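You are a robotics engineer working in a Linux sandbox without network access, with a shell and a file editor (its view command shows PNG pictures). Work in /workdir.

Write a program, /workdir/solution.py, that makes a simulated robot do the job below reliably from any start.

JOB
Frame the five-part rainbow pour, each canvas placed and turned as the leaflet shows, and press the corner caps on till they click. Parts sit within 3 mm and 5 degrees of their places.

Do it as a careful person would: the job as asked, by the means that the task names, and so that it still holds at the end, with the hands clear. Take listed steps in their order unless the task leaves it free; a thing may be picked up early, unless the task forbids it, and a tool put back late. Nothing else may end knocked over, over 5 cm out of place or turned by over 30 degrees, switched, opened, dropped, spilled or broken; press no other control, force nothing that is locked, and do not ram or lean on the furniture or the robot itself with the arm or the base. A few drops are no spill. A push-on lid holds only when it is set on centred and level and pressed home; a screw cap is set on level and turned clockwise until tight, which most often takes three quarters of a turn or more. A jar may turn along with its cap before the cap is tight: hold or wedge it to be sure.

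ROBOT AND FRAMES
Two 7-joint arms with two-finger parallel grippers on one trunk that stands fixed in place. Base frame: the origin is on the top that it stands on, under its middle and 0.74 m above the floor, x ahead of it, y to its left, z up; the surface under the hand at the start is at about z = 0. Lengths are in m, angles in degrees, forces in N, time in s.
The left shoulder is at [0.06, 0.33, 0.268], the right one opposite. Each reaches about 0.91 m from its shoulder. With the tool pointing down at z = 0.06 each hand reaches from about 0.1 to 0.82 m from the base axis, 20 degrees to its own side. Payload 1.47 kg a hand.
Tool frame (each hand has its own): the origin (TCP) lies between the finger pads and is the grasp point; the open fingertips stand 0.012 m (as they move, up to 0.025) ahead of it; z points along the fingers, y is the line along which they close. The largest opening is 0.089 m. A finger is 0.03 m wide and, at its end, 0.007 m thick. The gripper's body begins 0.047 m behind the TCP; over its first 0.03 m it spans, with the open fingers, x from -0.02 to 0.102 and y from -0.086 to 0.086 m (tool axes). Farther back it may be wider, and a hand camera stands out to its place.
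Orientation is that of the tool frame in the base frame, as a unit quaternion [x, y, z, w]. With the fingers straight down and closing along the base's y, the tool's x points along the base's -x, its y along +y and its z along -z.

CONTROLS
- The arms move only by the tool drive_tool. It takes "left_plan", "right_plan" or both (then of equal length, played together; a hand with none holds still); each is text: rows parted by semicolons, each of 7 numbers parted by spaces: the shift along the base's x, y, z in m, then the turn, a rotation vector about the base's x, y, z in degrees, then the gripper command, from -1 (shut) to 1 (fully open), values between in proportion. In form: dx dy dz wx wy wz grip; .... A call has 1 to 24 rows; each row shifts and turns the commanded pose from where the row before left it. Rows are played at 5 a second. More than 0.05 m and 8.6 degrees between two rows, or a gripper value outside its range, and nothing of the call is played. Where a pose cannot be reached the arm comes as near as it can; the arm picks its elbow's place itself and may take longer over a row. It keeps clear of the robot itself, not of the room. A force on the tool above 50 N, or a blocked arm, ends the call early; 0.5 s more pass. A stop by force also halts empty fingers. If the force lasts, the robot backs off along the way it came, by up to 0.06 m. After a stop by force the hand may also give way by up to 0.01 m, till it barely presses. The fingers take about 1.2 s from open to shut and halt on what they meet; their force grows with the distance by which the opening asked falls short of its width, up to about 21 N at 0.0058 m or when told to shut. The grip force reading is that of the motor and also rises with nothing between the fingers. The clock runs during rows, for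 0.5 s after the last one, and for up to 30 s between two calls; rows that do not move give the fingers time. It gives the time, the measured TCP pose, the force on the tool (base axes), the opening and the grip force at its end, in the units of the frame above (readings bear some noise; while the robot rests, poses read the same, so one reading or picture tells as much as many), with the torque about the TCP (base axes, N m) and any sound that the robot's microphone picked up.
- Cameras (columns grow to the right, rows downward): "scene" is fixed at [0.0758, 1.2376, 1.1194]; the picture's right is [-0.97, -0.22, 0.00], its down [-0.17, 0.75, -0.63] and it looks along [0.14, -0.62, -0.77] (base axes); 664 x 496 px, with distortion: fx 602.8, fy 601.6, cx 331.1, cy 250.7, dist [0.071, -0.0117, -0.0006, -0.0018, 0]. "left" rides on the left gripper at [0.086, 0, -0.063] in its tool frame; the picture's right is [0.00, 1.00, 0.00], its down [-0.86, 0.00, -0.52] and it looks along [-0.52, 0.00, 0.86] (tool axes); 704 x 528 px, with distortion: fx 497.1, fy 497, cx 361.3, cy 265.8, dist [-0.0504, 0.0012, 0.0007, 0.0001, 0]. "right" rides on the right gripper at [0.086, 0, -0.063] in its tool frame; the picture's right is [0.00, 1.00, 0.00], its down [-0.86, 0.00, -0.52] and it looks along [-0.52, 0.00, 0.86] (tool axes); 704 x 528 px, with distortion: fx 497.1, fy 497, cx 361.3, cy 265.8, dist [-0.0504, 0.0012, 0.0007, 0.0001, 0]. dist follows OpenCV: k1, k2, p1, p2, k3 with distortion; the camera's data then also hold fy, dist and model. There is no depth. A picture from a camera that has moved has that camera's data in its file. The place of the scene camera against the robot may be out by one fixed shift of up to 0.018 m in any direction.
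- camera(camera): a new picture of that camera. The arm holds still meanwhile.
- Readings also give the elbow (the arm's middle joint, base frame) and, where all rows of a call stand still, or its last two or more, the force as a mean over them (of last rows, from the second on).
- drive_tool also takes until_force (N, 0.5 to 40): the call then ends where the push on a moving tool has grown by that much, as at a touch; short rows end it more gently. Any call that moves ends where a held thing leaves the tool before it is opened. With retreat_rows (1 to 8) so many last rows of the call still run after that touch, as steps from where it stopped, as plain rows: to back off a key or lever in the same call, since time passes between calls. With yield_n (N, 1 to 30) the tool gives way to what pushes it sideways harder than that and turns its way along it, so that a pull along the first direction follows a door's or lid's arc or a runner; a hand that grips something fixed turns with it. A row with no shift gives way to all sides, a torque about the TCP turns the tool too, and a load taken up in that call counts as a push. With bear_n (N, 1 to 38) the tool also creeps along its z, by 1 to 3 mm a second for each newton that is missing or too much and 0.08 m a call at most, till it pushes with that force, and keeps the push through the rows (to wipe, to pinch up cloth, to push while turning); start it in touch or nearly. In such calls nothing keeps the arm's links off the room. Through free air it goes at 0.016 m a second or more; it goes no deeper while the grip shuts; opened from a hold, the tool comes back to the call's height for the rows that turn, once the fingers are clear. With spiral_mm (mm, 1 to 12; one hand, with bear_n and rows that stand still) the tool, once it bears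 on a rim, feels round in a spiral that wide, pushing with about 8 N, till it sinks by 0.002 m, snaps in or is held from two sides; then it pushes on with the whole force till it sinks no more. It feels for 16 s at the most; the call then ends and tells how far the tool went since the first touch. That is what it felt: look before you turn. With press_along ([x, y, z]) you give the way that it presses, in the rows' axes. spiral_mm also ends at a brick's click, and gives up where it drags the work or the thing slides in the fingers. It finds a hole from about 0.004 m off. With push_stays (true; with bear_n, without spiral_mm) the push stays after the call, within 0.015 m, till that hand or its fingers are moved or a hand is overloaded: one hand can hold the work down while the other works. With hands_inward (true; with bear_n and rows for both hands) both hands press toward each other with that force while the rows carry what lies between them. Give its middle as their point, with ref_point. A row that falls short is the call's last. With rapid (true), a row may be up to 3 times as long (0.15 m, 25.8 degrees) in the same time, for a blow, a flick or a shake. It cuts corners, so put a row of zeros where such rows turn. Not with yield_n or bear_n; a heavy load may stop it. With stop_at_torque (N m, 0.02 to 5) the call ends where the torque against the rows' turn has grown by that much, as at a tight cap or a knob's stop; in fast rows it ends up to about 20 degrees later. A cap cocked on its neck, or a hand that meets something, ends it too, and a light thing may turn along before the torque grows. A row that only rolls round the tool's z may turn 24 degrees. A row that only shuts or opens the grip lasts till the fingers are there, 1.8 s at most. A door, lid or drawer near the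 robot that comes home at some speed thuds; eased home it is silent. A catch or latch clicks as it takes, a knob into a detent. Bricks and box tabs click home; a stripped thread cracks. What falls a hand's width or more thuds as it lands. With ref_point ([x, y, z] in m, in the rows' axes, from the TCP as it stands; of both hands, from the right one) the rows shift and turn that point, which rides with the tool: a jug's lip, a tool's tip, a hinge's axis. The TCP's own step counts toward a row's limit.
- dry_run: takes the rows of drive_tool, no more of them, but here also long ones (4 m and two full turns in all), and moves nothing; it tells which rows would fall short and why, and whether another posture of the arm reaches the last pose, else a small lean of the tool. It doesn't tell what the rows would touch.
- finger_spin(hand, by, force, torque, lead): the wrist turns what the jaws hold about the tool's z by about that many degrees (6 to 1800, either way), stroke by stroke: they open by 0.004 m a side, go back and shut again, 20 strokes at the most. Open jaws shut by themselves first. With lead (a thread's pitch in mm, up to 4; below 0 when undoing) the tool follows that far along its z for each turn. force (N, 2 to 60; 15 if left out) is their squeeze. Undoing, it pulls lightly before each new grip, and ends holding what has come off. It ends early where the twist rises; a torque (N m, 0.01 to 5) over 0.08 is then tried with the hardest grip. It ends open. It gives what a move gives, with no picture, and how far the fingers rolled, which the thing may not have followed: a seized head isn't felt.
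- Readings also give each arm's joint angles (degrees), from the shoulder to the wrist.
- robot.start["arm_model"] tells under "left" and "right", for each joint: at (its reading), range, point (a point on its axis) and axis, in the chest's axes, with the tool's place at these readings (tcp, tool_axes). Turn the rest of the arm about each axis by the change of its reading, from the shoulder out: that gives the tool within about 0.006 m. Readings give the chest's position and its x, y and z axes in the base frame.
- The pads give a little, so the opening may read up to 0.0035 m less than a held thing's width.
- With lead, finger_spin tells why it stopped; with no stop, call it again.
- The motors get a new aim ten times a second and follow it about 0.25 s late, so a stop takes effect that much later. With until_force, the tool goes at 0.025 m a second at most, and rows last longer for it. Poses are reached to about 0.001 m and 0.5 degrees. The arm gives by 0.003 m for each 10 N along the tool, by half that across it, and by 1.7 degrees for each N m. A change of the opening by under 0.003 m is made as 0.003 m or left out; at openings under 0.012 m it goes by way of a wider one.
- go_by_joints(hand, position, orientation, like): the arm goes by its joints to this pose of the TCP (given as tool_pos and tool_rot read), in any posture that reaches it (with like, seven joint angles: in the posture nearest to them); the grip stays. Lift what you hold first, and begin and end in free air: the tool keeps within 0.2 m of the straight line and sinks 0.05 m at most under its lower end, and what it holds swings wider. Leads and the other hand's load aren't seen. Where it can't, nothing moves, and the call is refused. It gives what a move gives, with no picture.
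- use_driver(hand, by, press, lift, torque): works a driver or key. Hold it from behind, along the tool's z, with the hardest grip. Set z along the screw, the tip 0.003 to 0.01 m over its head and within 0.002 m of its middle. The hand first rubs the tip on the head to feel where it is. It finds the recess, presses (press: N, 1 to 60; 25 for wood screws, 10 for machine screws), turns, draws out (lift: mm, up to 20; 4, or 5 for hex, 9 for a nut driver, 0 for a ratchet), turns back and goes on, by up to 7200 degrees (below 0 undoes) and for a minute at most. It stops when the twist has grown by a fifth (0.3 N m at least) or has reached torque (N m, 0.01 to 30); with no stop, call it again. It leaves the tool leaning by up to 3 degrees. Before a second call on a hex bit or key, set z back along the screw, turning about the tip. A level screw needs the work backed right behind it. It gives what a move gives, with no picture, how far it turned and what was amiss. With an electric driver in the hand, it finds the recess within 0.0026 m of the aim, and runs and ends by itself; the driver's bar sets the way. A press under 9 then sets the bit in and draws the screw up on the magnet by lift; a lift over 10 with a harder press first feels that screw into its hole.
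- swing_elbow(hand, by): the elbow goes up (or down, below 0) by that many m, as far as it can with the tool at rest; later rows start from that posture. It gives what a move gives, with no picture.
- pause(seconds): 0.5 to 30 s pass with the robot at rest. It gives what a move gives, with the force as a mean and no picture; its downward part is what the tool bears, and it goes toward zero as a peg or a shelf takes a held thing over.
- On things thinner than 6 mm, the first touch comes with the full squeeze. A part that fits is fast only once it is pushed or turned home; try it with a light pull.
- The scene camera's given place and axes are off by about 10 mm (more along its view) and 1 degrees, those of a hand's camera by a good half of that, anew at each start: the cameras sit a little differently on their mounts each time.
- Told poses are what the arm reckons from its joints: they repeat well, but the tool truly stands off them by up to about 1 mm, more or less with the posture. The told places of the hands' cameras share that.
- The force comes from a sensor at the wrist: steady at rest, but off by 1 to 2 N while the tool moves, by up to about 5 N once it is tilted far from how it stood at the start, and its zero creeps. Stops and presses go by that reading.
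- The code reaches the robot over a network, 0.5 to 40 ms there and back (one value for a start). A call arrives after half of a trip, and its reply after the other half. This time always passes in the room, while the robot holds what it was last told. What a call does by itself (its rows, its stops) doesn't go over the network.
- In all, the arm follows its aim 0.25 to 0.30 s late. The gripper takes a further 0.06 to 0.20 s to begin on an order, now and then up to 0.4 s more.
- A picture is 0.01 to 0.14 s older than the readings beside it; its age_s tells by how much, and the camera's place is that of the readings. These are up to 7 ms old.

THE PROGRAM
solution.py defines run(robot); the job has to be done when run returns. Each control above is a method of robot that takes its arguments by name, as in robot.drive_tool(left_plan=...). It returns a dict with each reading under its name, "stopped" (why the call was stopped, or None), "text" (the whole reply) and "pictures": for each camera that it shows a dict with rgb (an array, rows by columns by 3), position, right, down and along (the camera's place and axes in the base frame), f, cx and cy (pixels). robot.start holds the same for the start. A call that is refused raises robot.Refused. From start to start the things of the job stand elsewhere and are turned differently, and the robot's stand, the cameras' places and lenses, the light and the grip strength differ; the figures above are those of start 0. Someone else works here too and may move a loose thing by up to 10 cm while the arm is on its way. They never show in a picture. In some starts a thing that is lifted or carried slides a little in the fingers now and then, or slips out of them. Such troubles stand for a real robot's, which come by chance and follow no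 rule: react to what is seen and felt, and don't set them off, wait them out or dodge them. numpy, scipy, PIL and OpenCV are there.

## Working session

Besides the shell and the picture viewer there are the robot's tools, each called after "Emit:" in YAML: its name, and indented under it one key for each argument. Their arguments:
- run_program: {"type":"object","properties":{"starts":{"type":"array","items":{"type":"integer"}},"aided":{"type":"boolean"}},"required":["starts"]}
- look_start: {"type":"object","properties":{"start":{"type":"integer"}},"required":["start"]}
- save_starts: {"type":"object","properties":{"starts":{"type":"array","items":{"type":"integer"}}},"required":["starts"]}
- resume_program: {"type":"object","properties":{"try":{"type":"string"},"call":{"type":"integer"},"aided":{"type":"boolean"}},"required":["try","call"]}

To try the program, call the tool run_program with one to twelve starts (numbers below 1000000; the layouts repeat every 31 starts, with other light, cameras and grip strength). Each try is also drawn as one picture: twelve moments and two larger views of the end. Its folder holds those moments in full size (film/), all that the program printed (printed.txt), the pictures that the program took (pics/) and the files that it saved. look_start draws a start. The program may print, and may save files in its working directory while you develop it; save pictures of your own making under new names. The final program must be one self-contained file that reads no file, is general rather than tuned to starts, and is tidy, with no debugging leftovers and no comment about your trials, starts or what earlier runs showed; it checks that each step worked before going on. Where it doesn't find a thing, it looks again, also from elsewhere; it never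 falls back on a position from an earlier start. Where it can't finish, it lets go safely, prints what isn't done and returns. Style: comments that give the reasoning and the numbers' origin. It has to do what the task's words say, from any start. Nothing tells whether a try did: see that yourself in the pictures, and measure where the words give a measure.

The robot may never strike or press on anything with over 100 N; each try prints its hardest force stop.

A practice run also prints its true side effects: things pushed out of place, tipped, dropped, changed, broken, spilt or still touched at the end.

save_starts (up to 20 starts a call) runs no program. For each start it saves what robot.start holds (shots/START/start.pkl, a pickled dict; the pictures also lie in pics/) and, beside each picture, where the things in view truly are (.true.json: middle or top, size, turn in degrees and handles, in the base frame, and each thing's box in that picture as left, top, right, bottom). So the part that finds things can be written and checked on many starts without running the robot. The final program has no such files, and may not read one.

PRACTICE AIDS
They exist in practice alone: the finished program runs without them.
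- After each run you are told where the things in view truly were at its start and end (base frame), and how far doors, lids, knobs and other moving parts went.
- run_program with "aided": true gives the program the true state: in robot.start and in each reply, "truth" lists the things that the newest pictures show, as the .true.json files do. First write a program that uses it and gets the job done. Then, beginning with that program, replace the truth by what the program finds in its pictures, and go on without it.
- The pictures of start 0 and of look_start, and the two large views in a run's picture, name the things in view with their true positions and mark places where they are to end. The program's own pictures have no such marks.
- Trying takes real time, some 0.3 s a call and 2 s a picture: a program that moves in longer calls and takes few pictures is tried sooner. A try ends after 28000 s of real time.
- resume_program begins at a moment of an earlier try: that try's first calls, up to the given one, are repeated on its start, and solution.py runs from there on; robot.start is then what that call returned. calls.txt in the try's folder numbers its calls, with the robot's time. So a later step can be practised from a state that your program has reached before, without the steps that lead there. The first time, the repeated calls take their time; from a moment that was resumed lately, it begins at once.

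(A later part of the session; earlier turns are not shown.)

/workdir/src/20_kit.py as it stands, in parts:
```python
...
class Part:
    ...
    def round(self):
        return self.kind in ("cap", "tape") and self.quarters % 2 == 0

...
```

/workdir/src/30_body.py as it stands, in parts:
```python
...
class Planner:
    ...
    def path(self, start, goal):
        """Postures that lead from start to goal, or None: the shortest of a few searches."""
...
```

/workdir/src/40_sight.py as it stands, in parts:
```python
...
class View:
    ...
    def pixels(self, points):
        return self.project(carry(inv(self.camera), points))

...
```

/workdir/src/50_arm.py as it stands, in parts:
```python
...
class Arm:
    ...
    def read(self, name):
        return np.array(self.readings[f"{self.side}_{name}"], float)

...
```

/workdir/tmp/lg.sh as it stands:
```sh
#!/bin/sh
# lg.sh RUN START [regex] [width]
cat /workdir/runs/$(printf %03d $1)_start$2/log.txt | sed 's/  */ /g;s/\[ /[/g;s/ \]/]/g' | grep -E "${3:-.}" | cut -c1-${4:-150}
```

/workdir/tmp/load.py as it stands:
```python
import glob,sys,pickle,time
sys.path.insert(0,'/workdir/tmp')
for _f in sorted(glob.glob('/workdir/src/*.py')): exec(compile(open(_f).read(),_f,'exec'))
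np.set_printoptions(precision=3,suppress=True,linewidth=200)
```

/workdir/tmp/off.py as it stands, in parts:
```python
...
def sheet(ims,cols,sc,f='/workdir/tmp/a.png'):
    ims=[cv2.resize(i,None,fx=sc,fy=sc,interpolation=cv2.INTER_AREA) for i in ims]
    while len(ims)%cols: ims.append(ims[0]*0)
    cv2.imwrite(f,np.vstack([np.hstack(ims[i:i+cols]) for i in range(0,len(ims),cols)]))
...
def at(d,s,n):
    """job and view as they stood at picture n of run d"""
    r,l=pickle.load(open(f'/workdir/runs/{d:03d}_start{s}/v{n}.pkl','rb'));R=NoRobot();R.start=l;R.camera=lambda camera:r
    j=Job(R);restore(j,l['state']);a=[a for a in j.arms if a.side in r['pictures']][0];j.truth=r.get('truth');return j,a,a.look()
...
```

```bash
cd /workdir && cat src/70_handling.py; tmp/lg.sh 33 0 "==|Setb|examined|attitudes|advance" 220 | tail -50
```

```text
# ---------------------------------------------------------------- picking up and carrying

# How each kind is held: the width between the pads; the opening to come down and to let go with,
# which fits the 16 mm between a canvas and a rail; the opening to hold with; the height of the
# tips over the part's foot; the headings; the most lean; and places along the part with what each
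# one costs. A rail that is held off its middle, or with a corner of the pads, is apt to swing.
# A canvas gives, and springs back slowly. It gets half the full squeeze; with less, the jaws hunt.
Grip = collections.namedtuple("Grip", "width loose tight tips headings lean offsets")
GRIPS = {
    "canvas": Grip(0.040, 0.057, 0.036, 0.003, (90, -90), 36, {0: 0, 0.02: 0.5}),
    "long rail": Grip(0.018, 0.022, 0, 0.007, (0, 180), 12, {0: 0, 0.02: 1.5, 0.04: 8}),
    "short rail": Grip(0.018, 0.022, 0, 0.007, (0, 180), 24, {0: 0, 0.025: 0.4, 0.05: 1.2}),
    "cap": Grip(0.016, 0.026, 0, 0.003, range(0, 360, 30), 36, {0: 0}),
}
# Close to the robot or the leaflet, the tool leans about the line along which it closes.
LEANS = {0: 0, 12: 0.9, 24: 2.5, 36: 4.5}
Grasp = collections.namedtuple("Grasp", "cost tool")  # tool: its pose in the part's frame
# The share of its outline that has to lie on edges. A rail that is 10 mm off still shows 0.6.
SURE = {"canvas": 0.55, "long rail": 0.72, "short rail": 0.72, "cap": 0.5}


def both_ways(costs):
    return [(s * value, cost) for value, cost in costs.items() for s in ((1, -1) if value else (1,))]


def grasps(part):
    """The ways to hold a part, the cheapest first. Among others, it may be held by its top only."""
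    grip, found = GRIPS[part.kind], []
    headings = (90, -90) if part.kind == "cap" and not part.round else grip.headings
    leans = {lean: cost * 36 / grip.lean for lean, cost in LEANS.items() if lean <= grip.lean}
    for heading, (offset, a), (lean, b), (tips, c) in itertools.product(
            headings, both_ways(grip.offsets), both_ways(leans),
            ((grip.tips, 0), (grip.tips + 5 * MM, 8))):
        # Leaning turns about the middle of the pads' touch, and lifts their low corner clear.
        touch = tips / 2 + part.shape.half[2]
        ahead = (touch - tips - 0.015 * abs(np.sin(lean * DEG))) / np.cos(lean * DEG)
        found.append(Grasp(a + b + c, flat(0, 0, heading * DEG)
                           @ pose((offset, 0, touch), rot(1, lean * DEG) @ FINGERS_DOWN)
                           @ pose((0, 0, ahead - fingertip(grip.width)))))
    return sorted(found, key=lambda grasp: grasp.cost)


def grip_on(part):
    grip = GRIPS[part.kind]
    return grip._replace(loose=0.026) if part.quarters else grip


def turning(part, sense):
    """Grasps for turning a tipped part about its x, and the turn: well past its tipping point, at
    about 45 degrees, and as far as the fingers stay over the table.

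    A rail is held by its upper half. A cap is held with one corner of the tips, which start out
    leaning the other way.
    """
    ahead = pose((0, 0, fingertip(GRIPS[part.kind].width)), FINGERS_DOWN)
    if part.kind == "cap":
        lean = pose(part.shape.centre, rot(0, -sense * 45 * DEG))
        return ([Grasp(0, lean @ flat(0, -sense * 0.01, heading * DEG, -4.5 * MM) @ ahead)
                 for heading in (90, -90)], rot(0, sense * 62 * DEG))
    return ([Grasp(cost, flat(offset, 0, heading * DEG, 0.01) @ ahead) for heading in (0, 180)
             for offset, cost in both_ways({0: 0, 0.02: 1})], rot(0, sense * 55 * DEG))


def presses():
    """The ways to set the shut tips on a cap. Pushed on its rim, it cocks and jams; so flat tips
    cover its whole top, and leaning ones bear on its middle with their low edge."""
    ways = [(0.3 * abs(shift) / 0.005, 0, shift) for shift in span(0.005, 3)]
    ways += [(3 + cost, lean, 0.015 * np.sign(lean)) for lean, cost in both_ways(LEANS) if lean]
    return sorted((Grasp(cost, flat(0, 0, heading, 2 * SHAPES["cap"].half[2])
                         @ pose(turn=rot(1, lean * DEG) @ FINGERS_DOWN) @ pose((shift, 0, -fingertip(0))))
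                   for cost, lean, shift in ways for heading in HEADINGS), key=lambda way: way.cost)


class Handling:
    """Takes parts from where they lie to where they are wanted."""

    def __init__(self, table):
        self.table, self.arms = table, table.arms
        self.costs = {}  # of strokes, kept while nothing moves

    def fingers_fit(self, part, tool):
        """Whether the hand, loosely open round a part, keeps 1.5 mm off all other parts."""
        points = [carry(p.pose, p.shape.skin) for p in self.table.known([part])
                  if norm(p.pose[:2, 3] - tool[:2, 3]) < p.shape.half.max() + 0.15]
        points, hand = carry(inv(tool), np.vstack(points + [UP])), LINK_BALLS[-1]
        gaps = [box_gap(points, c, half) for c, half, _ in fingers(grip_on(part).loose).boxes]
        return min(np.min(gaps), (norm(points[:, None] - hand[:, :3]) - hand[:, 3]).min()) > 1.5 * MM

    def stroke(self, arm, part, grasp, place):
        """Posture and cost for an arm to hold a part so at a place; None if it cannot."""
        tool = place @ grasp.tool
        among = part.pose @ grasp.tool if part in self.table.seated else tool  # these move as one
        if norm((tool[:3, 3] - arm.chain.shoulder)[:2]) > 0.87 or not self.fingers_fit(part, among):
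            return None
        planner = arm.planner(grip_on(part).loose, part.shape, inv(grasp.tool), other_rests=AWAY)
        return planner.stroke(tool)

    def cost(self, arm, part, grasp, place):
        key = (arm.side, part.kind, part.quarters, *np.round(place @ grasp.tool, 3).ravel())
        if key not in self.costs:
            stroke = self.stroke(arm, part, grasp, place)
            stretch = norm((place[:3, 3] - arm.chain.shoulder)[:2]) - 0.5  # stretched, it is soft
            self.costs[key] = stroke[1] + 3 * max(stretch, 0) if stroke else np.inf
        return self.costs[key]

    def best_move(self, part, *stations, ways=None):
        """The cheapest (cost, arm, grasp, places) that serves one of each station's places."""
        best = (np.inf, None, None, None)
        for grasp, arm in itertools.product(ways or grasps(part), self.arms):
            cost, places = grasp.cost, []
            for station in stations:
                if cost >= best[0] - 0.3:
                    break
                costs = [self.cost(arm, part, grasp, place) for place in station]
                cost, places = cost + min(costs), places + [station[np.argmin(costs)]]
            else:
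                best = min(best, (cost, arm, grasp, places), key=lambda move: move[0])
        return best

    def hover(self, arm, part, grasp, place):
        stroke = self.stroke(arm, part, grasp, place)
        if stroke is None:
            raise Setback(f"the {arm.side} arm cannot get at the {part.name}")
        arm.travel(stroke[0], over(place @ grasp.tool))

    def remeasure(self, part, view):
        """Measure a lying part anew; if it is not where it was, it counts as lost."""
        lifted = part.pose[2, 3] != 0
        result = self.table.measure(part, [view], part.leeway(2.5, 1.5 if lifted else 0.5, lifted))
        if result.share < SURE[part.kind]:
            self.table.lose(part)
            raise Setback(f"the {part.name} is no longer where it was")
        self.table.put(part, result.pose if lifted else level(result.pose))

    def close_on(self, arm, part, grasp):
        goal = part.pose @ grasp.tool
        arm.drive(raised(goal, 0.025))
        if arm.feel(goal, 6):
            self.table.lose(self.table.board if part in self.table.seated else part)
            raise Setback(f"the fingers met something on their way down to the {part.name}")
        arm.grip(GRIPS[part.kind].tight)

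    def pick(self, arm, part, grasp):
        grip = grip_on(part)
        if part.kind == "long rail":  # from over its middle, the camera sees neither end
            end = min(carry(part.pose, grid((-PIN_X, PIN_X), 0, 0.01)),
                      key=lambda p: abs(norm((p - arm.chain.shoulder)[:2]) - 0.42))
            heading = yaw_of(part.pose @ grasp.tool)
            view = self.table.look_at(end + grid(span(0.012, 2), span(0.012, 2), 0), 0.17, [arm],
                                      heading + DEG * span(40, 5))
            if view:
                self.remeasure(part, view)
        if arm.opening > grip.loose:
            arm.grip(grip.loose)
        self.hover(arm, part, grasp, part.pose)
        arm.grip(grip.loose)
        self.remeasure(part, arm.look())
        self.close_on(arm, part, grasp)
        if not arm.holds or abs(arm.width - grip.width) > 4.5 * MM:
            self.table.lose(part)
            raise Setback(f"the fingers did not close on the {part.name}")
        # The jaws centre the part and turn it square; along them it stays where it lay.
        shift, turn = between(inv(grasp.tool), inv(arm.pose) @ part.pose)
        arm.part, arm.hold = part, inv(grasp.tool)
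        arm.hold = pose(arm.hold[:3, 3] + shift * (1, 0, 1), rot(1, turn[1]) @ arm.hold[:3, :3])
        self.table.lose(part)
        arm.withdraw()

    def free_place(self, part, holders):
        """The nearest free place where each of these (arm, grasp) can hold the part with ease."""
        near = (part.last_seen if part.pose is None else part.pose)[:3, 3]
        spots = grid(np.arange(0.15, 0.7, 0.025), span(0.7, 57), 0)
        reach = [norm((spots - arm.chain.shoulder)[:, :2]) for arm, _ in holders]
        spots = spots[np.argsort(0.15 * norm(spots - near) + np.abs(np.array(reach) - 0.4).max(0))]
        places = (flat(x, y, yaw) for x, y, _ in spots for yaw in np.arange(8) * 45 * DEG)
        best = np.inf, None
        for count, place in enumerate(p for p in places if self.table.has_room(part, p)):
            cost = sum(self.cost(arm, part, grasp, place) for arm, grasp in holders)
            best = min(best, (cost, place), key=lambda offer: offer[0])
            if best[0] < 0.02 * count or count > 1500:  # the longer it takes, the less choosy
                break
        if best[1] is None:
            raise Setback(f"there is no free place for the {part.name}")
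        return best[1]

    def lay_down(self, arm, place, aside=0.0):
        part = arm.part
        self.hover(arm, part, Grasp(0, inv(arm.hold)), place)
        self.check_hold(arm, arm.look())
        arm.drive(raised(place, 0.02) @ inv(arm.hold))
        arm.feel(place @ inv(arm.hold), 4)
        self.let_go(arm, level(arm.pose @ arm.hold), aside)

    def let_go(self, arm, place, aside=0.0):
        """Open and withdraw; a finger that lies under the part is first drawn out on the level."""
        part, arm.part = arm.part, None
        self.table.put(part, place)
        arm.grip(grip_on(part).loose)
        if aside:
            arm.drive(pose(-aside * unit(arm.aim[:3, 2] * (1, 1, 0))) @ arm.aim, step=0.004)
        arm.withdraw()

    def turn_up(self, part):
        """Tip a fallen part by a quarter turn toward upright. Then it has to be examined anew."""
        places = [part.pose @ flat(0, 0, heading) for heading in (HEADINGS if part.round else [0])]
        offers = []
        for sense in {1: (-1,), 2: (-1, 1), 3: (1,)}[part.quarters]:
            ways, turn = turning(part, sense)
            offers.append((*self.best_move(part, places, ways=ways), pose(turn=turn)))
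        _, arm, grasp, places, turn = min(offers, key=lambda offer: offer[0])
        if arm is None:  # too hemmed in for that
            return self.shift(part)
        part.pose = places[0]
        tips = carry(grasp.tool, np.vstack(fingers(grip_on(part).loose).pieces[::3]))
        on_edge = raised(turn, -carry(turn, np.vstack([tips, *part.shape.pieces]))[:, 2].min())
        place = self.free_place(part, [(arm, Grasp(0, on_edge @ grasp.tool))])
        trace("== turn", part.name, part.quarters, arm.side, place[:2, 3])
        self.pick(arm, part, grasp)
        self.lay_down(arm, place @ on_edge, aside=0 if part.kind == "cap" else 0.02)
        return self.table.lose(part)

    def shift(self, part, *later):
        """Lay a part down in the open, where it can be taken anew by each later (arm, grasp)."""
        _, arm, grasp, _ = self.best_move(part, [part.pose])
        if arm is None:
            raise Setback(f"no arm gets at the {part.name}")
        place = self.free_place(part, [(arm, grasp), *later])
        trace("== relay", part.name, arm.side, later[0][0].side if later else "-", place[:2, 3])
        self.pick(arm, part, grasp)
        self.lay_down(arm, place)

    def check_hold(self, arm, view):
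        """Measure how the part sits in the fingers, and tell whether it is seen there at all.

        It can only slide and swing between the pads, and most likely it has done neither.
        """
        pads, part = pose((0, 0, 0.018)), arm.part
        shape = canvas_shape(arm.width) if part.kind == "canvas" else part.shape
        things = [(shape, inv(pads) @ arm.hold)]
        result = fit([view], things, view.tool @ pads, spread(0.7, 0.4, 0.5, 0.1, 0.25, 0.15))
        trace("hold", result.share, np.concatenate(between(pads, inv(view.tool) @ result.pose)) / spread(1, 1, 1, 1, 1, 1))
        if result.share < 0.85:
            slid = max((fit([view], things, view.tool @ raised(pads, down * MM),
                            spread(3, 0.4, 2, 0.1, 4, 0.15)) for down in (-4, 0, 4, 8, 12)),
                       key=lambda other: other.share)
            trace("slid", slid.share, np.concatenate(between(pads, inv(view.tool) @ slid.pose)) / spread(1, 1, 1, 1, 1, 1))
            if slid.share > result.share + 0.15:
                result = slid
        if result.share < SURE[part.kind] - 0.08:  # the fingers shade some of its edges
            return False
        arm.hold = inv(view.tool) @ result.pose @ things[0][1]
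        return True

    def check_board(self, view):
        """Measure the board with all that sits on it, and then alone: the parts have some play."""
        table, board = self.table, self.table.board
        result = table.measure(board, [view], spread(2, 2, 0.5, yaw=0.4), level(board.pose))
        trace("board", result.share, np.concatenate(between(board.pose, result.pose))[[0, 1, 2, 5]] / (MM, MM, MM, DEG))
        if result.share < 0.45:
            table.lose(board)
            raise Setback("the board is no longer where it was")
        alone = fit([view], [(board.shape, ALONE)], result.pose, spread(0.8, 0.8, 0.3, yaw=0.15),
                    table.hiders([view], [board]))
        trace("alone", alone.share, np.concatenate(between(result.pose, alone.pose))[[0, 1, 2, 5]] / (MM, MM, MM, DEG), alone.pose[:3, 3] / MM, yaw_of(alone.pose) / DEG)
        table.put(board, alone.pose if alone.share > 0.6 else result.pose)
 v58 == short rail left 0.05 0.00
 v62 advance call 258 t 328.40
 v62 == short rail left 2.43 1.75
Setback: the fingers did not close on the short rail
 v63 advance call 263 t 336.00
 v67 attitudes [0.86 0.58 0.55 0.55]
 v67 examined 0.86 0 [174.35 399.86 -0.04] -76.50 0.23
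 v67 advance call 275 t 353.50
 v67 == short rail left 3.88 0.40
Setback: left arm: stopped in row 4 (left hand): the held thing left the tool; the commanded pose is now the measured one
 v68 advance call 283 t 366.80
 v72 attitudes [0.96 0.5 0.61 0.52]
 v72 examined 0.96 0 [177.07 398.85 -0.26] -82.61 0.75
 v72 advance call 295 t 386.50
 v72 == short rail left 3.83 0.40
 v76 advance call 324 t 421.90
 v79 advance call 331 t 431.00
 v79 == cap left 0.02 0.00
 v83 advance call 350 t 459.10
 v84 advance call 359 t 473.70
 v84 == cap left 0.02 0.00
Setback: left arm: stopped (left hand): the held thing left the tool; the commanded pose is now the measured one
 v85 advance call 370 t 492.70
 v89 attitudes [0.77 0.77 0.43 0.38 0.38 0.34 0.42 0.38 0.32 0.38 0.46 0.38 0.38 0.41]
 v89 examined 0.77 2 [428.64 579.63 0.7] 12.20 0.88
 v89 advance call 379 t 503.10
 v89 == turn cap 2 left [0.35 0.6]
 v91 advance call 393 t 530.80
 v95 attitudes [0.79 0.8 0.46 0.47 0.44 0.4 0.45 0.4 0.37 0.39 0.43 0.39 0.42 0.49]
 v95 examined 0.80 2 [348.34 598.16 0.45] -85.52 2.05
 v95 advance call 402 t 542.20
 v95 == turn cap 2 left [0.35 0.6]
 v97 advance call 416 t 565.90
 v101 attitudes [0.51 0.51 0.42 0.48 0.59 0.42 0.52 0.56 0.42 0.75 0.91 0.44 0.5 0.57]
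 v101 examined 0.91 1 [350. 614.95 -0.97] 1.08 1.17
 v101 advance call 425 t 576.40
 v101 == turn cap 1 left [0.35 0.6]
 v103 advance call 442 t 601.60
 v107 attitudes [0.77 0.77 0.46 0.49 0.51 0.4 0.4 0.42 0.44 0.45 0.46 0.47 0.42 0.53]
 v107 examined 0.77 2 [349.46 613.25 -2.78] -88.52 0.31
 v107 advance call 451 t 612.50
 v107 == turn cap 2 left [0.35 0.6]
 v109 advance call 465 t 635.10
 v113 attitudes [0.39 0.46 0.48 0.49 0.34 0.6 0.6 0.34 0.47 0.49 0.41 0.89 0.89 0.36]
 v113 examined 0.89 1 [349.98 613.08 -0.55] -174.03 0.29
 v113 advance call 474 t 645.60
 v113 == turn cap 1 left [0.35 0.6]
 v115 advance call 488 t 671.00
 v119 attitudes [0.74 0.73 0.41 0.49 0.45 0.39 0.46 0.41 0.42 0.46 0.42 0.42 0.46 0.57]
 v119 examined 0.74 0 [350.67 612.31 0.63] -97.34 1.54
```

```bash
cd /workdir && cat tmp/off.py tmp/pk2.py tmp/dev_head.py tmp/e_job.py mk.sh
```

```text
exec(open('/workdir/tmp/load.py').read())
from lay import layout
class FA:
    def __init__(s,side): s.side=side;s.mount=MOUNT.copy();s.chain=Chain(side);s.calibrated=False
def mkview(pic,l,arm):
    h=arm.side;arm.pose=pose(l[h+'_tool_pos'],Rotation.from_quat(l[h+'_tool_rot']).as_matrix());arm.width=l[h+'_grip_width'];B=[]
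    for s in('left','right'):
        c=Chain(s);b=list(zip(c.balls(np.array(l[s+'_joint angles'])*DEG*c.signs,l[s+'_grip_width']),RADII));B+=b[:-9] if s==h else b
    return View(pic,arm,B)
def loadview(f,arms):
    r,l=pickle.load(open(f,'rb'));h=list(r['pictures'])[0];return mkview(r['pictures'][h],l,arms[h])
PAL=np.zeros((256,3),'u1')
for i in range(256):
    cs=[c for b,c in((PLAIN,(200,200,200)),(DARK,(70,70,70)),(WOOD,(40,100,170)),(RED,(0,0,255)),(YELLOW,(0,255,255)),(GREEN,(0,200,0)),(BLUE,(255,0,0)),(PURPLE,(200,0,160))) if i&b]
    if cs: PAL[i]=np.mean(cs,0)
def draw(im,v,shape,T,col=(0,255,0)):
    u=outline_in(v,[(shape,np.eye(4))],inv(v.camera)@T,[])[1]
    for p in u: cv2.circle(im,tuple(np.rint(p).astype(int)),1,col,-1)
def sheet(ims,cols,sc,f='/workdir/tmp/a.png'):
    ims=[cv2.resize(i,None,fx=sc,fy=sc,interpolation=cv2.INTER_AREA) for i in ims]
    while len(ims)%cols: ims.append(ims[0]*0)
    cv2.imwrite(f,np.vstack([np.hstack(ims[i:i+cols]) for i in range(0,len(ims),cols)]))
def tname(t): return t['name'].replace(' mini','').replace('frame ','').replace('corner ','').replace('backboard','board').replace('masking ','')
exec(open('/workdir/tmp/dev_head.py').read())
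class NoRobot:
    class Refused(Exception): pass
def at(d,s,n):
    """job and view as they stood at picture n of run d"""
    r,l=pickle.load(open(f'/workdir/runs/{d:03d}_start{s}/v{n}.pkl','rb'));R=NoRobot();R.start=l;R.camera=lambda camera:r
    j=Job(R);restore(j,l['state']);a=[a for a in j.arms if a.side in r['pictures']][0];j.truth=r.get('truth');return j,a,a.look()
def zoom(v,things,c,half=80,sc=4):
    u=np.clip(np.rint(v.pixels(np.array([c]))[0]).astype(int),half,np.array(v.size)-half)-half
    im=cv2.resize(v.rgb[u[1]:u[1]+2*half,u[0]:u[0]+2*half,::-1],None,fx=sc,fy=sc,interpolation=cv2.INTER_CUBIC)
    for p in outline_in(v,things,inv(v.camera),[])[1]: cv2.circle(im,tuple(np.rint((p-u+.5)*sc-.5).astype(int)),1,(0,255,0),-1)
    return im
import sys,pickle,cv2,numpy as np
cols,sc=int(sys.argv[1]),float(sys.argv[2]);ims=[]
for a in sys.argv[3:]:
    d,s,ns=a.split(':')
    for n in ns.split(','):
        r,l=pickle.load(open(f'/workdir/runs/{int(d):03d}_start{s}/v{n}.pkl','rb'));im=list(r['pictures'].values())[0]['rgb'][...,::-1]
        im=cv2.resize(im,None,fx=sc,fy=sc,interpolation=cv2.INTER_AREA);cv2.putText(im,f'{s}:{n}',(2,14),0,.5,(255,0,255),1);ims.append(im)
while len(ims)%cols: ims.append(ims[0]*0)
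cv2.imwrite('/workdir/tmp/a.png',np.vstack([np.hstack(ims[i:i+cols]) for i in range(0,len(ims),cols)]))

# ======== DEV
import pickle, time
np.set_printoptions(precision=2, suppress=True, linewidth=200)
TRUTH={};NV=[0];JOB=[]
def allparts(t): return [t.board,t.tape]+t.parts
def dump(j):
    P=allparts(j.table);ix=lambda p:None if p is None else P.index(p)
    return dict(parts=[(p.pose,p.last_seen,p.quarters) for p in P],seated={ix(p):o for p,o in j.table.seated.items()},top=j.table.top,room=dict(j.room.__dict__),surveyed=j.surveyed,
      arms=[dict(mount=a.mount,calibrated=a.calibrated,aim=a.aim,opening=a.opening,hold=a.hold,part=ix(a.part),refused=list(a.refused)) for a in j.arms],seats=[(ix(s.part),s.pressed,s.checked) for st in j.steps for s in st])
def restore(j,d):
    P=allparts(j.table);ob=lambda i:None if i is None else P[i]
    for p,(a,b,*q) in zip(P,d['parts']):
        p.pose,p.last_seen=a,b
        if q and q[0]: p.tip(q[0])
    j.table.seated={P[i]:o for i,o in d['seated'].items()};j.table.top=d['top'];j.room.__dict__.update(d['room']);j.surveyed=d['surveyed']
    for a,x in zip(j.arms,d['arms']): a.__dict__.update(x);a.part=ob(x['part'])
    for s,(i,pr,*c) in zip([s for st in j.steps for s in st],d['seats']): s.part,s.pressed,s.checked=ob(i),pr,bool(c and c[0])
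def tname(t): return t['name'].replace(' mini','').replace('frame ','').replace('corner ','').replace('backboard','board').replace('masking ','')
class Spy:
    def __init__(s,r): s.r=r;s.start=r.start;s.Refused=r.Refused;s.last=r.start;s.n=0
    def __getattr__(s,k):
        def f(**a):
            try: r=getattr(s.r,k)(**a)
            except s.Refused as e: print('   REFUSED',k,np.round(a.get('position',0),3),np.round(a.get('like',0)),'from',s.last[a.get('hand','left')+'_joint angles'],str(e)[:200]);raise
            s.n+=1
            if k=='camera':
                pickle.dump((r,dict(s.last,state=dump(JOB[0]) if JOB else None,call=s.n)),open(f'v{NV[0]}.pkl','wb'));NV[0]+=1
                for t in r.get('truth') or []: TRUTH[tname(t),tuple(t['centre'])]=t
            else:
                s.last=r;h=a.get('hand') or ('left' if 'left_plan' in a else 'right')
                open('moves.txt','a').write(' '.join(map(str,(s.n,r['clock'],k[:5],h[0],r[h+'_tool_pos'],'w',r[h+'_grip_width'],'g',r[h+'_grip_force'],'F',r[h+'_force'],r.get('heard') or '',(r['stopped'] or '')[:70])))+'\n')
            return r
        return f
def setup(robot):
    robot=Spy(robot);room=Room();rd=dict(robot.start);arms=[Arm(robot,s,room,rd) for s in('left','right')];arms[0].other,arms[1].other=arms[::-1]
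    room.widen([a.pose[:3,3] for a in arms]);return robot,room,arms,Table(arms,room)
def report(table):
    o=[]
    for p in [table.board]+table.parts:
        c=[t for (n,_),t in TRUTH.items() if n==p.name]
        if p.pose is None: o.append(p.name+' MISSING')
        elif c:
            e=min(norm(p.pose[:2,3]-t['centre'][:2]) for t in c);o.append('%.1f'%(e/MM) if e<.003 else '%s OFF %.0f'%(p.name,e/MM))
    print('errors',' '.join(o))
def trace(*a): print('   v%d'%(NV[0]-1),*[('%.2f'%x if isinstance(x,float) else x) for x in a])
def begin(robot):
    robot,room,arms,table=setup(robot)
    for a in arms: a.drive(raised(a.aim,max(0.34-a.aim[2,3],0)))
    table.search([table.board])
    for a in arms:
        table.calibrate(a);d=inv(MOUNT)@a.mount;print(d[:3,3]/MM,between(np.eye(4),d)[1]/DEG,table.board.pose[:2,3]/MM,yaw_of(table.board.pose)/DEG)
    table.search(table.parts,reuse=True);print('views',NV[0],'clock',robot.last['clock']);report(table)
    if abs(wrap(yaw_of(table.board.pose)-yaw_of(room.leaflet)))>np.pi/2: table.put(table.board,table.board.pose@flat(0,0,np.pi))
    return robot,room,arms,table
def extra(l): return [x for x in l['text'].split('\n') if not x.startswith(('left_','right_','chest','clock')) and 'allow' not in x]
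_run=run;_init=Job.__init__;_adv=Job.advance;STATES={}
def init(j,robot):
    import glob
    _init(j,robot);JOB[:]=[j]
    if robot.start['clock']>1:  # resumed: newest state that was saved at this clock and pose
        for f in sorted(glob.glob('/workdir/runs/*/states.pkl'))[::-1]:
            c=[d for (t,l,r),d in pickle.load(open(f,'rb')).items() if abs(t-robot.start['clock'])<15 and norm(np.array(l+r)-(robot.start['left_tool_pos']+robot.start['right_tool_pos']))<.002]
            if c: restore(j,c[-1]);print('resumed from',f);break
        else: raise SystemExit('no state')
def adv(j):
    l=j.arms[0].readings;STATES[l['clock'],tuple(l['left_tool_pos']),tuple(l['right_tool_pos'])]=dump(j);pickle.dump(STATES,open('states.pkl','wb'))
    trace('advance call',j.arms[0].robot.n,'t',l['clock']);return _adv(j)
Job.__init__=init;Job.advance=adv
def run(robot):
    import io,sys,traceback
    out=sys.stdout;sys.stdout=open('log.txt','w',buffering=1);t=time.process_time()
    if 'left_tool_pos' not in robot.start: robot.start=robot.pause(seconds=.5)
    try: _run(Spy(robot))
    except Exception: traceback.print_exc(file=sys.stdout)
    sys.stdout=out;L=[l for l in open('log.txt').read().split('\n') if l and not l.startswith(('   v','   REF','A view'))];print('\n'.join(l[:110] for l in L[-6:]),'cpu %.0f'%(time.process_time()-t))
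#!/bin/sh
# mk.sh            -> final solution.py ; mk.sh tmp/x.py -> dev build
cd /workdir
if [ -n "$1" ]; then cat src/*.py tmp/dev_head.py "$@" > solution.py; else cat src/*.py > solution.py; fi
python3 -m py_compile solution.py
```

```bash
cd /workdir && cat src/40_sight.py
```

```text
# ---------------------------------------------------------------- seeing
# A thing is first found by its colours, to a few mm, and then measured by its outline.

# Colour classes, as bits. Hue and strength are the angle and length of (log R/G, log G/B) less
# the table's own, which takes out the light and the camera's cast. NEW marks a colour that is
# looked for where no known thing accounts for it.
PLAIN, DARK, WOOD, RED, YELLOW, GREEN, BLUE, PURPLE, HIDDEN, NEW = (1 << k for k in range(10))
ANY = HIDDEN - 1
PAINTS = dict(zip(COLOURS, (RED, YELLOW, GREEN, BLUE, PURPLE)))
HUES = {WOOD: (56, 14, 0.2, 0.85), RED: (-10, 26, 0.5, 9), YELLOW: (82, 17, 0.45, 9),
        GREEN: (138, 30, 0.45, 9), BLUE: (234, 24, 0.5, 9), PURPLE: (294, 24, 0.55, 9)}
BALL = unit(np.array([d for d in itertools.product((-1, 0, 1), repeat=3) if any(d)]))


class View:
    """One picture of a hand's camera, undistorted, and the tool's pose when it was taken."""

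    def __init__(self, picture, arm):
        self.arm = arm
        # The camera's axes are told with more digits than the tool's, the tool's place steadier.
        axes = Rotation.from_matrix(np.array([picture[k] for k in ("right", "down", "along")]).T)
        self.tool = pose(arm.pose[:3, 3], axes.as_matrix() @ MOUNT[:3, :3].T)
        self.lens = np.array([[picture["f"], 0, picture["cx"]], [0, picture["fy"], picture["cy"]],
                              [0, 0, 1]])
        self.size = picture["rgb"].shape[1::-1]
        maps = cv2.initUndistortRectifyMap(self.lens, np.array(picture["dist"], float), None,
                                           self.lens, self.size, cv2.CV_32FC1)
        self.rgb = cv2.remap(np.ascontiguousarray(picture["rgb"]), *maps, cv2.INTER_CUBIC)
        self.framed = ~self.cover([carry(self.tool, piece) for piece in fingers(arm.width).pieces],
                                  5 if arm.calibrated else 35)
        self.framed[:3] = self.framed[-3:] = self.framed[:, :3] = self.framed[:, -3:] = False
        self.balls = np.vstack([arm.balls()[:-9], arm.other.balls()])  # less the camera's own hand
        self.radii = 1.25 * np.append(RADII[:-9], RADII)

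    def shown(self):
        """Mask of the pixels in which no part of the robot stands."""
        ring = rot(2, np.arange(12) * 30 * DEG)[:, :, 0]
        solids = [c + r * BALL for c, r in zip(self.balls, self.radii)]
        solids += [np.vstack([(x, y, z) + (r + 0.008) * ring for z in ends])
                   for x, y, r, *ends in POSTS]
        return self.framed & ~self.cover(solids, 3)

    def sees(self, points):
        """Whether points lie in the picture, with neither robot nor leaflet in front of them."""
        eye = self.camera[:3, 3]
        rays, balls = points - eye, self.balls - eye
        nearest = np.clip(rays @ balls.T / norm(rays)[:, None] ** 2, 0, 1)[..., None] * rays[:, None]
        return (self.lookup(self.framed, self.pixels(points))
                & (norm(nearest - balls) > self.radii).all(1)
                & (self.arm.room.gaps(np.linspace(points, eye, 12)[1:], False).min(0) > 0.002))

    @property
    def camera(self):
        return self.tool @ self.arm.mount

    def project(self, points):
        """Pixels of points in the camera's frame; what is behind it lands far outside."""
        flat_points = points[..., :2] / np.maximum(points[..., 2:], 0.005)
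        return flat_points * self.lens.diagonal()[:2] + self.lens[:2, 2]

    def pixels(self, points):
        return self.project(carry(inv(self.camera), points))

    def ground(self, pixels, z):
        """Where the pixels' rays meet the level z."""
        rays = np.append(pixels, np.ones((len(pixels), 1)), 1) @ np.linalg.inv(self.lens).T
        rays, eye = rays @ self.camera[:3, :3].T, self.camera[:3, 3]
        return eye + rays * (z - eye[2]) / np.minimum(rays[:, 2:], -0.05)

    def lookup(self, image, pixels):
        at = np.clip(np.rint(pixels), 0, np.array(self.size) - 1).astype(int)
        return image[at[..., 1], at[..., 0]]

    def cover(self, solids, margin):
        """Mask of the pixels that convex solids, each given by its corners, stand in."""
        mask, camera = np.zeros(self.size[::-1], np.uint8), inv(self.camera)
        for corners in solids:
            seen = carry(camera, corners)
            if seen[:, 2].max() > 0.02:
                pixels = np.clip(self.project(seen), -20000, 20000).astype(np.int32)
                cv2.fillConvexPoly(mask, cv2.convexHull(pixels), 1)
        return cv2.dilate(mask, np.ones((2 * margin + 1,) * 2, np.uint8)) > 0

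    def classes(self):
        """Each pixel's colour classes."""
        log = np.log(cv2.GaussianBlur(self.rgb.astype(np.float32), (0, 0), 1) + 4)
        tint, light = log[..., :2] - log[..., 1:], log.max(2)
        rows, columns = np.nonzero((self.shown if self.shown.mean() > 0.05 else self.framed)[::4, ::4])
        some = 4 * np.stack([columns, rows], 1)
        ahead = norm(self.ground(some, 0) - (0.3, 0, 0))
        some = some[ahead <= np.percentile(ahead, 70)]  # leaves out most of floor and wall
        some = some[self.lookup(light, some) >= np.percentile(self.lookup(light, some), 45)]
        tint = tint - np.median(self.lookup(tint, some), 0)
        light = light - np.median(self.lookup(light, some))
        hue, strength = np.arctan2(tint[..., 1], tint[..., 0]) / DEG, norm(tint)
        out = np.where((light < -0.6) & (strength < 0.4), DARK, 0)
        for bit, (middle, width, weakest, strongest) in HUES.items():
            out[(np.abs(wrap(hue - middle, 360)) < width) & (strength > weakest)
                & (strength < strongest)] |= bit
        out[out == DARK | WOOD] = WOOD
        return np.where(self.shown, np.maximum(out, PLAIN), HIDDEN).astype(np.uint16)

    def edges(self, pixels, normals, reach):
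        """The four clearest edges along each normal: how far off each is, and how clear (0 to 1)."""
        image = cv2.GaussianBlur(self.rgb.astype(np.float32), (0, 0), 0.6)
        steps = np.arange(-reach - 1.5, reach + 1.6, 0.5)
        line = pixels[:, None] + steps[:, None] * normals[:, None]
        aside = normals[:, None, ::-1] * (1, -1)
        profile = sum(cv2.remap(image, (line + k * aside).astype(np.float32), None, cv2.INTER_CUBIC)
                      for k in (-1.5, 0, 1.5)) / 3
        slope = norm(profile[:, 2:] - profile[:, :-2])
        before, here, after = slope[:, :-2], slope[:, 1:-1], slope[:, 2:]
        peak = (here > before) & (here >= after) & self.lookup(self.framed, line[:, 2:-2])
        place = steps[2:-2] + 0.25 * (before - after) / np.minimum(before - 2 * here + after, -1e-6)
        height = np.maximum(here - 2.5, 0) * peak  # the grain makes slopes of up to 2.5 levels
        best = np.argsort(-height, 1)[:, :4]
        height = np.take_along_axis(height, best, 1)
        return np.take_along_axis(place * peak, best, 1), height / (height + 6)


Fit = collections.namedtuple("Fit", "pose share mount")
SHARP = 0.7  # pixels by which a found edge may miss the true one


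def outline_in(view, things, seen, hiders):
    """Outline points of a group of (shape, pose), whose frame the camera sees at `seen`."""
    eye, found = inv(seen)[:3, 3], []
    for shape, place in things:
        far = max(norm(carry(place, shape.centre) - eye) - norm(shape.half), abs(eye[2]), 0.06)
        points, outward = shape.outline(carry(inv(place), eye), min(0.012 * far, 0.004))
        found.append((carry(place, points), outward @ place[:3, :3].T))
    points, outward = (np.concatenate(column) for column in zip(*found))
    keep = view.sees(carry(view.camera @ seen, points))
    points, outward = points[keep], outward[keep]
    for group, grow in ((things, -0.3 * MM), (hiders, 1.5 * MM)):
        for shape, place in group:
            keep = ~shape.hides(carry(inv(place), eye), carry(inv(place), points), grow)
            points, outward = points[keep], outward[keep]
    pixels = view.project(carry(seen, points))
    out, along = (view.project(carry(seen, points + 1e-4 * d)) - pixels
                  for d in (outward, unit(np.cross(outward, points - eye))))
    normals = unit(along[:, ::-1] * (1, -1))
    return points, pixels, normals * np.sign(np.sum(normals * out, 1))[:, None], outward


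def settle(slopes, places, clear, offset, tries):
    """The step, in units of the spread, that puts most outline points on edges, and which ones.

    Several random first guesses are each drawn to their nearest edges by least squares with an
    ever narrower kernel, and the best end is taken: shadows and neighbours make false edges.
    """
    count = slopes.shape[1]
    steps = np.random.default_rng(0).normal(size=(tries, count)) * (np.arange(tries) > 0)[:, None]
    widest = max(0.25 * norm(slopes).max(), 2) if tries > 1 else 1.5
    for width in np.geomspace(widest, SHARP, 9):
        miss = places - (steps @ slopes.T)[..., None]
        pull = clear / (1 + (miss / width) ** 2) ** 2
        nearest = pull.argmax(2)[..., None]
        miss, pull = (np.take_along_axis(v, nearest, 2)[..., 0] for v in (miss, pull))
        weight = pull / (2 * width) ** 2  # neighbouring points err alike, so each counts less
        normal = (slopes.T * weight[:, None]) @ slopes + np.eye(count)
        wanted = (weight * miss) @ slopes - steps - offset
        steps = steps + np.linalg.solve(normal, wanted[..., None])[..., 0]
    best = np.argmax(pull.sum(1) - 0.5 * np.sum((steps + offset) ** 2, 1))
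    return steps[best], pull[best] > 0.08


def fit(views, things, start, leeway, hiders=(), mount_leeway=spread(), blur=0.15 * MM):
    """Measure the pose of a rigid group of (shape, pose), and if asked the camera's mount too.

    hiders are other (shape, pose) in the base frame; blur is by how much the group's pieces or the
    views may disagree. The result's share is the part of the outline that lies on edges, for the
    worse of its two directions: a rail's long sides alone would fit anywhere along it.
    """
    scale = np.append(leeway, mount_leeway)
    free = np.diag(scale)[scale > 0]
    x = np.zeros(len(free))

    def seen(view, at):
        v = at @ free
        return inv(view.camera @ nudge(v[6:])) @ start @ nudge(v[:6])

    for tries in (48, 1, 1):
        found = []
        local = [(shape, inv(start @ nudge(x @ free)) @ place) for shape, place in hiders]
        for view in views:
            points, pixels, normals, outward = outline_in(view, things, seen(view, x), local)
            if len(points) >= 8:
                slopes = np.stack([np.sum((view.project(carry(seen(view, x + 0.01 * d), points))
                                           - pixels) * normals, 1) / 0.01 for d in np.eye(len(x))], 1)
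                depth = np.median(carry(seen(view, x), points)[:, 2])
                coarse = max(1, blur * view.lens[0, 0] / depth / SHARP)
                reach = max(4 * coarse, min(2.5 * norm(slopes).max(), 70) * (tries > 1))
                places, clear = view.edges(pixels, normals, reach)
                found.append((slopes / coarse, places / coarse, clear, outward))
        if not found:
            return Fit(start, 0.0, np.eye(4))
        *columns, outward = (np.concatenate(column) for column in zip(*found))
        step, on_edge = settle(*columns, x, tries)
        x = x + step
    facing = unit(outward[:, :2]) ** 2
    share = min((on_edge @ facing + on_edge.mean()) / (facing.sum(0) + 1))
    return Fit(start @ nudge(x @ free), share, nudge((x @ free)[6:]))


def colours(part):
    """The colours that a part may show. In the shade, brass and yellow paint look like wood."""
    own = YELLOW if part.kind == "board" else pattern(part)[0][0]
    return own | WOOD if own == YELLOW else own


def pattern(part):
    """What a part looks like: groups of (classes, points). The first is its own colour."""
    other = ANY & ~WOOD
    if part.kind == "canvas":
        paint, across = PAINTS[part.colour], span(0.021, 7)
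        return [(paint, grid(across, span(0.014, 5) - 0.006, 0.016)),
                (DARK | paint, grid(across, (-0.048, -0.044), 0.016)),
                (PLAIN, grid(across, (0.041, 0.046), 0.016)),
                (ANY & ~paint, grid((-0.035, 0.035), span(0.02, 5), 0.008)),
                (ANY & ~DARK & ~paint, grid(across, (-0.056, -0.061), 0.008))]
    if part.kind == "board":
        blocks = np.arange(-2, 3) * PITCH
        return [(DARK, np.vstack([grid(span(0.17, 12), (-0.078, -0.056, 0.056, 0.078), BOARD_TOP),
                                  grid((-0.19, -0.168, 0.168, 0.19), span(0.05, 5), BOARD_TOP)])),
                (ANY & ~DARK, grid(span(0.18, 12), (-0.095, 0.095), 0.005)),
                *((ANY & ~DARK | HIDDEN, grid(x, span(0.07, 7), 0.005)) for x in (-0.206, 0.206)),
                *((DARK | HIDDEN, grid(x, span(0.05, 5), BOARD_TOP)) for x in (-0.172, 0.172)),
                (DARK, grid(blocks[1:] - PITCH / 2, span(0.03, 5), BOARD_TOP)),
                (ANY & ~DARK, grid(np.add.outer(blocks, (-0.009, 0.009)).ravel(), span(0.025, 3),
                                   BLOCK_TOP))]
    if part.kind in ("cap", "tape"):
        ring = rot(2, np.arange(16) * 22.5 * DEG)[:, :, 0]
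        bit, inner, outer = (YELLOW, 0.005, 0.018) if part.kind == "cap" else (BLUE, 0.051, 0.072)
        return [(bit, inner * ring + 1.6 * part.shape.centre),
                (ANY & ~bit, outer * ring + part.shape.centre)]
    end = part.shape.half[0]
    return [(WOOD, grid(span(end - 0.02, 24), (-0.006, 0.006), 0.012)),
            (other, grid(span(end - 0.02, 12), (-0.02, 0.02), 0.01))] + [
        group for s in (-1, 1) for group in (
            (WOOD, grid(s * (end - np.array([0.005, 0.012, 0.02])), (-0.006, 0.006), 0.01)),
            (other, grid(s * (end + np.array([0.008, 0.014])), span(0.005, 3), 0.01)))]


def leaflet_pattern():
    """The two rows of five colours in the leaflet's large drawings (mm on its face)."""
    groups = []
    for k, colour in enumerate(COLOURS):
        for x, z in ((78 + 24 * k, 52), (-68 + 21.5 * k, 64.5 - 3.1 * k)):
            x, z, _ = MM * grid(x + span(5, 3), z + span(3, 3), 0).T
            groups.append((PAINTS[colour], np.stack([x, z * np.tan(LEAFLET_LEAN) - LEAFLET[1], z], 1)))
    return groups


def patches(view, classes, bits, least, z=0.012):
    """Connected patches of a colour, each as points on the level z and its area (m2)."""
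    mask = cv2.morphologyEx((classes & bits > 0).astype(np.uint8), cv2.MORPH_OPEN, np.ones((3, 3)))
    count, names, stats, _ = cv2.connectedComponentsWithStats(mask)
    found = []
    for k in range(1, count):
        if stats[k, cv2.CC_STAT_AREA] >= 20:
            points = view.ground(np.argwhere(names == k)[:, ::-1], z)
            depth = carry(inv(view.camera), points)[:, 2]
            area = np.sum(depth ** 3) / view.lens[0, 0] ** 2 / (view.camera[2, 3] - z)
            if area > least and depth.min() < 1.0:
                found.append((points, area))
    return found


def match(pictures, groups, guesses, lifted=False):
    """The pose near the guesses at which a pattern fits best, and each group's share.

    pictures are (view, classes), guesses (x, y, z, roll, pitch, yaw). The best dozen are jolted
    at random, less and less; only a lifted thing may leave the table.
    """
    points = np.concatenate([p for _, p in groups])
    wanted = np.concatenate([np.full(len(p), bits) for bits, p in groups])
    member = np.concatenate([np.tile(row / len(p), (len(p), 1))
                             for row, (_, p) in zip(np.eye(len(groups)), groups)])
    size, draw = np.abs(points[:, :2]).max(0), np.random.default_rng(0)
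    scale = (max(1, 12 * size[0]), 1, lifted, *(lifted * (size[::-1] > 0.03) / size[::-1] / 2),
             1 / size.max())
    for step in [*np.repeat((0.016, 0.008, 0.005, 0.003, 0.002), 1 + 3 * lifted), 0.0]:
        turns = rot(2, guesses[:, 5]) @ rot(1, guesses[:, 4]) @ rot(0, guesses[:, 3])
        placed = points @ np.swapaxes(turns, 1, 2) + guesses[:, None, :3]
        shares = np.mean([view.lookup(classes, view.pixels(placed)) & wanted > 0
                          for view, classes in pictures], 0) @ member
        order = np.argsort(0.3 * norm(guesses[:, 3:5]) - shares.sum(1) - shares[:, 0])[:12]
        place, share = pose(guesses[order[0], :3], turns[order[0]]), shares[order[0]]
        jolts = draw.normal(size=(12, 24, 6)) * draw.random((12, 24, 1)) * step * scale
        jolts[..., :3] = jolts[..., :3] @ rot(2, -guesses[order, 5])
        guesses = np.vstack([guesses[order], (guesses[order, None] + jolts).reshape(-1, 6)])
    return place, share


def guesses_in(points):
    """First guesses for a part in a patch: along the lines between random pairs of its points."""
    a, b = points[np.random.default_rng(0).integers(len(points), size=(2, min(len(points), 1200)))]
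    return np.column_stack([(a + b)[:, :2] / 2, 0 * a, np.arctan2(*(a - b).T[1::-1])])


def spot_leaflet(view):
    """The leaflet's pose, or None. First guesses: a red and a blue patch 3 canvases apart."""
    groups, guesses = leaflet_pattern(), []
    reds, blues = ([p.mean(0) for p, area in patches(view, view.classes, bit, 4e-5, 0.052)
                    if area < 1.2e-3] for bit in (RED, BLUE))
    for red, blue in itertools.product(reds, blues):
        if abs(norm(blue - red) - 0.072) < 0.012:
            yaw = np.arctan2(*(blue - red)[1::-1])
            guesses.append((*(red - rot(2, yaw) @ groups[0][1].mean(0))[:2], 0, 0, 0, yaw))
    if guesses:
        place, share = match([(view, view.classes)], groups, np.repeat(guesses, 12, 0))
        if np.sum(share > 0.6) >= 8:
            return place
    return None


# Least area (m2) of a part's own colour: about half of what it shows from straight above.
LEAST_AREA = {"board": 0.004, "canvas": 0.0009, "long rail": 0.003, "short rail": 0.0014,
              "cap": 0.0001, "tape": 0.002}


def spot(view, classes, part, groups):
    """Poses at which the picture shows a part, and the middles of its colour's other patches."""
    found, unexplained = [], []
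    for points, area in patches(view, classes, groups[0][0], LEAST_AREA[part.kind] / 3):
        if part.kind == "cap" and area > 8 * LEAST_AREA["cap"]:
            continue
        if area > LEAST_AREA[part.kind]:
            place, share = match([(view, classes)], groups, guesses_in(points))
            if share.min() > 0.45 and share.mean() > 0.8:
                found.append(place)
                continue
        unexplained.append(np.median(points, 0))
    return found, unexplained
```

```bash
cd /workdir && cat > tmp/t1.py <<'E'
import sys;sys.path.insert(0,'/workdir/tmp');exec(open('/workdir/tmp/off.py').read())
ims=[]
for n in (87,88,89,93,94,95,105,106,107,117,118,119):
    j,a,v=at(33,0,n)
    c=[t for t in j.truth if 'cap' in t['name'] and t['centre'][1]>.55]
    print(n,[(np.round(t['centre'],4),t['yaw'],t['tilt']) for t in c])
    p=np.array(c[0]['centre'])
    u=np.clip(np.rint(v.pixels(np.array([p]))[0]).astype(int),45,np.array(v.size)-45)-45
    ims.append(cv2.resize(v.rgb[u[1]:u[1]+90,u[0]:u[0]+90,::-1],None,fx=3,fy=3,interpolation=cv2.INTER_CUBIC))
sheet(ims,3,1)
E
python3 tmp/t1.py
```

```text
87 [(array([0.43, 0.58, 0.01]), -163.0, 180)]
88 [(array([0.43, 0.58, 0.01]), -163.0, 180)]
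89 [(array([0.43, 0.58, 0.01]), -163.0, 180)]
93 [(array([0.35, 0.6 , 0.01]), -19.0, 180)]
94 [(array([0.35, 0.6 , 0.01]), -19.0, 180)]
95 [(array([0.35, 0.6 , 0.01]), -19.0, 180)]
105 [(array([0.35, 0.61, 0.01]), 130.0, 0)]
106 [(array([0.35, 0.61, 0.01]), 130.0, 0)]
107 [(array([0.35, 0.61, 0.01]), 130.0, 0)]
117 [(array([0.35, 0.61, 0.01]), -156.0, 0)]
118 [(array([0.35, 0.61, 0.01]), -156.0, 0)]
119 [(array([0.35, 0.61, 0.01]), -156.0, 0)]
```

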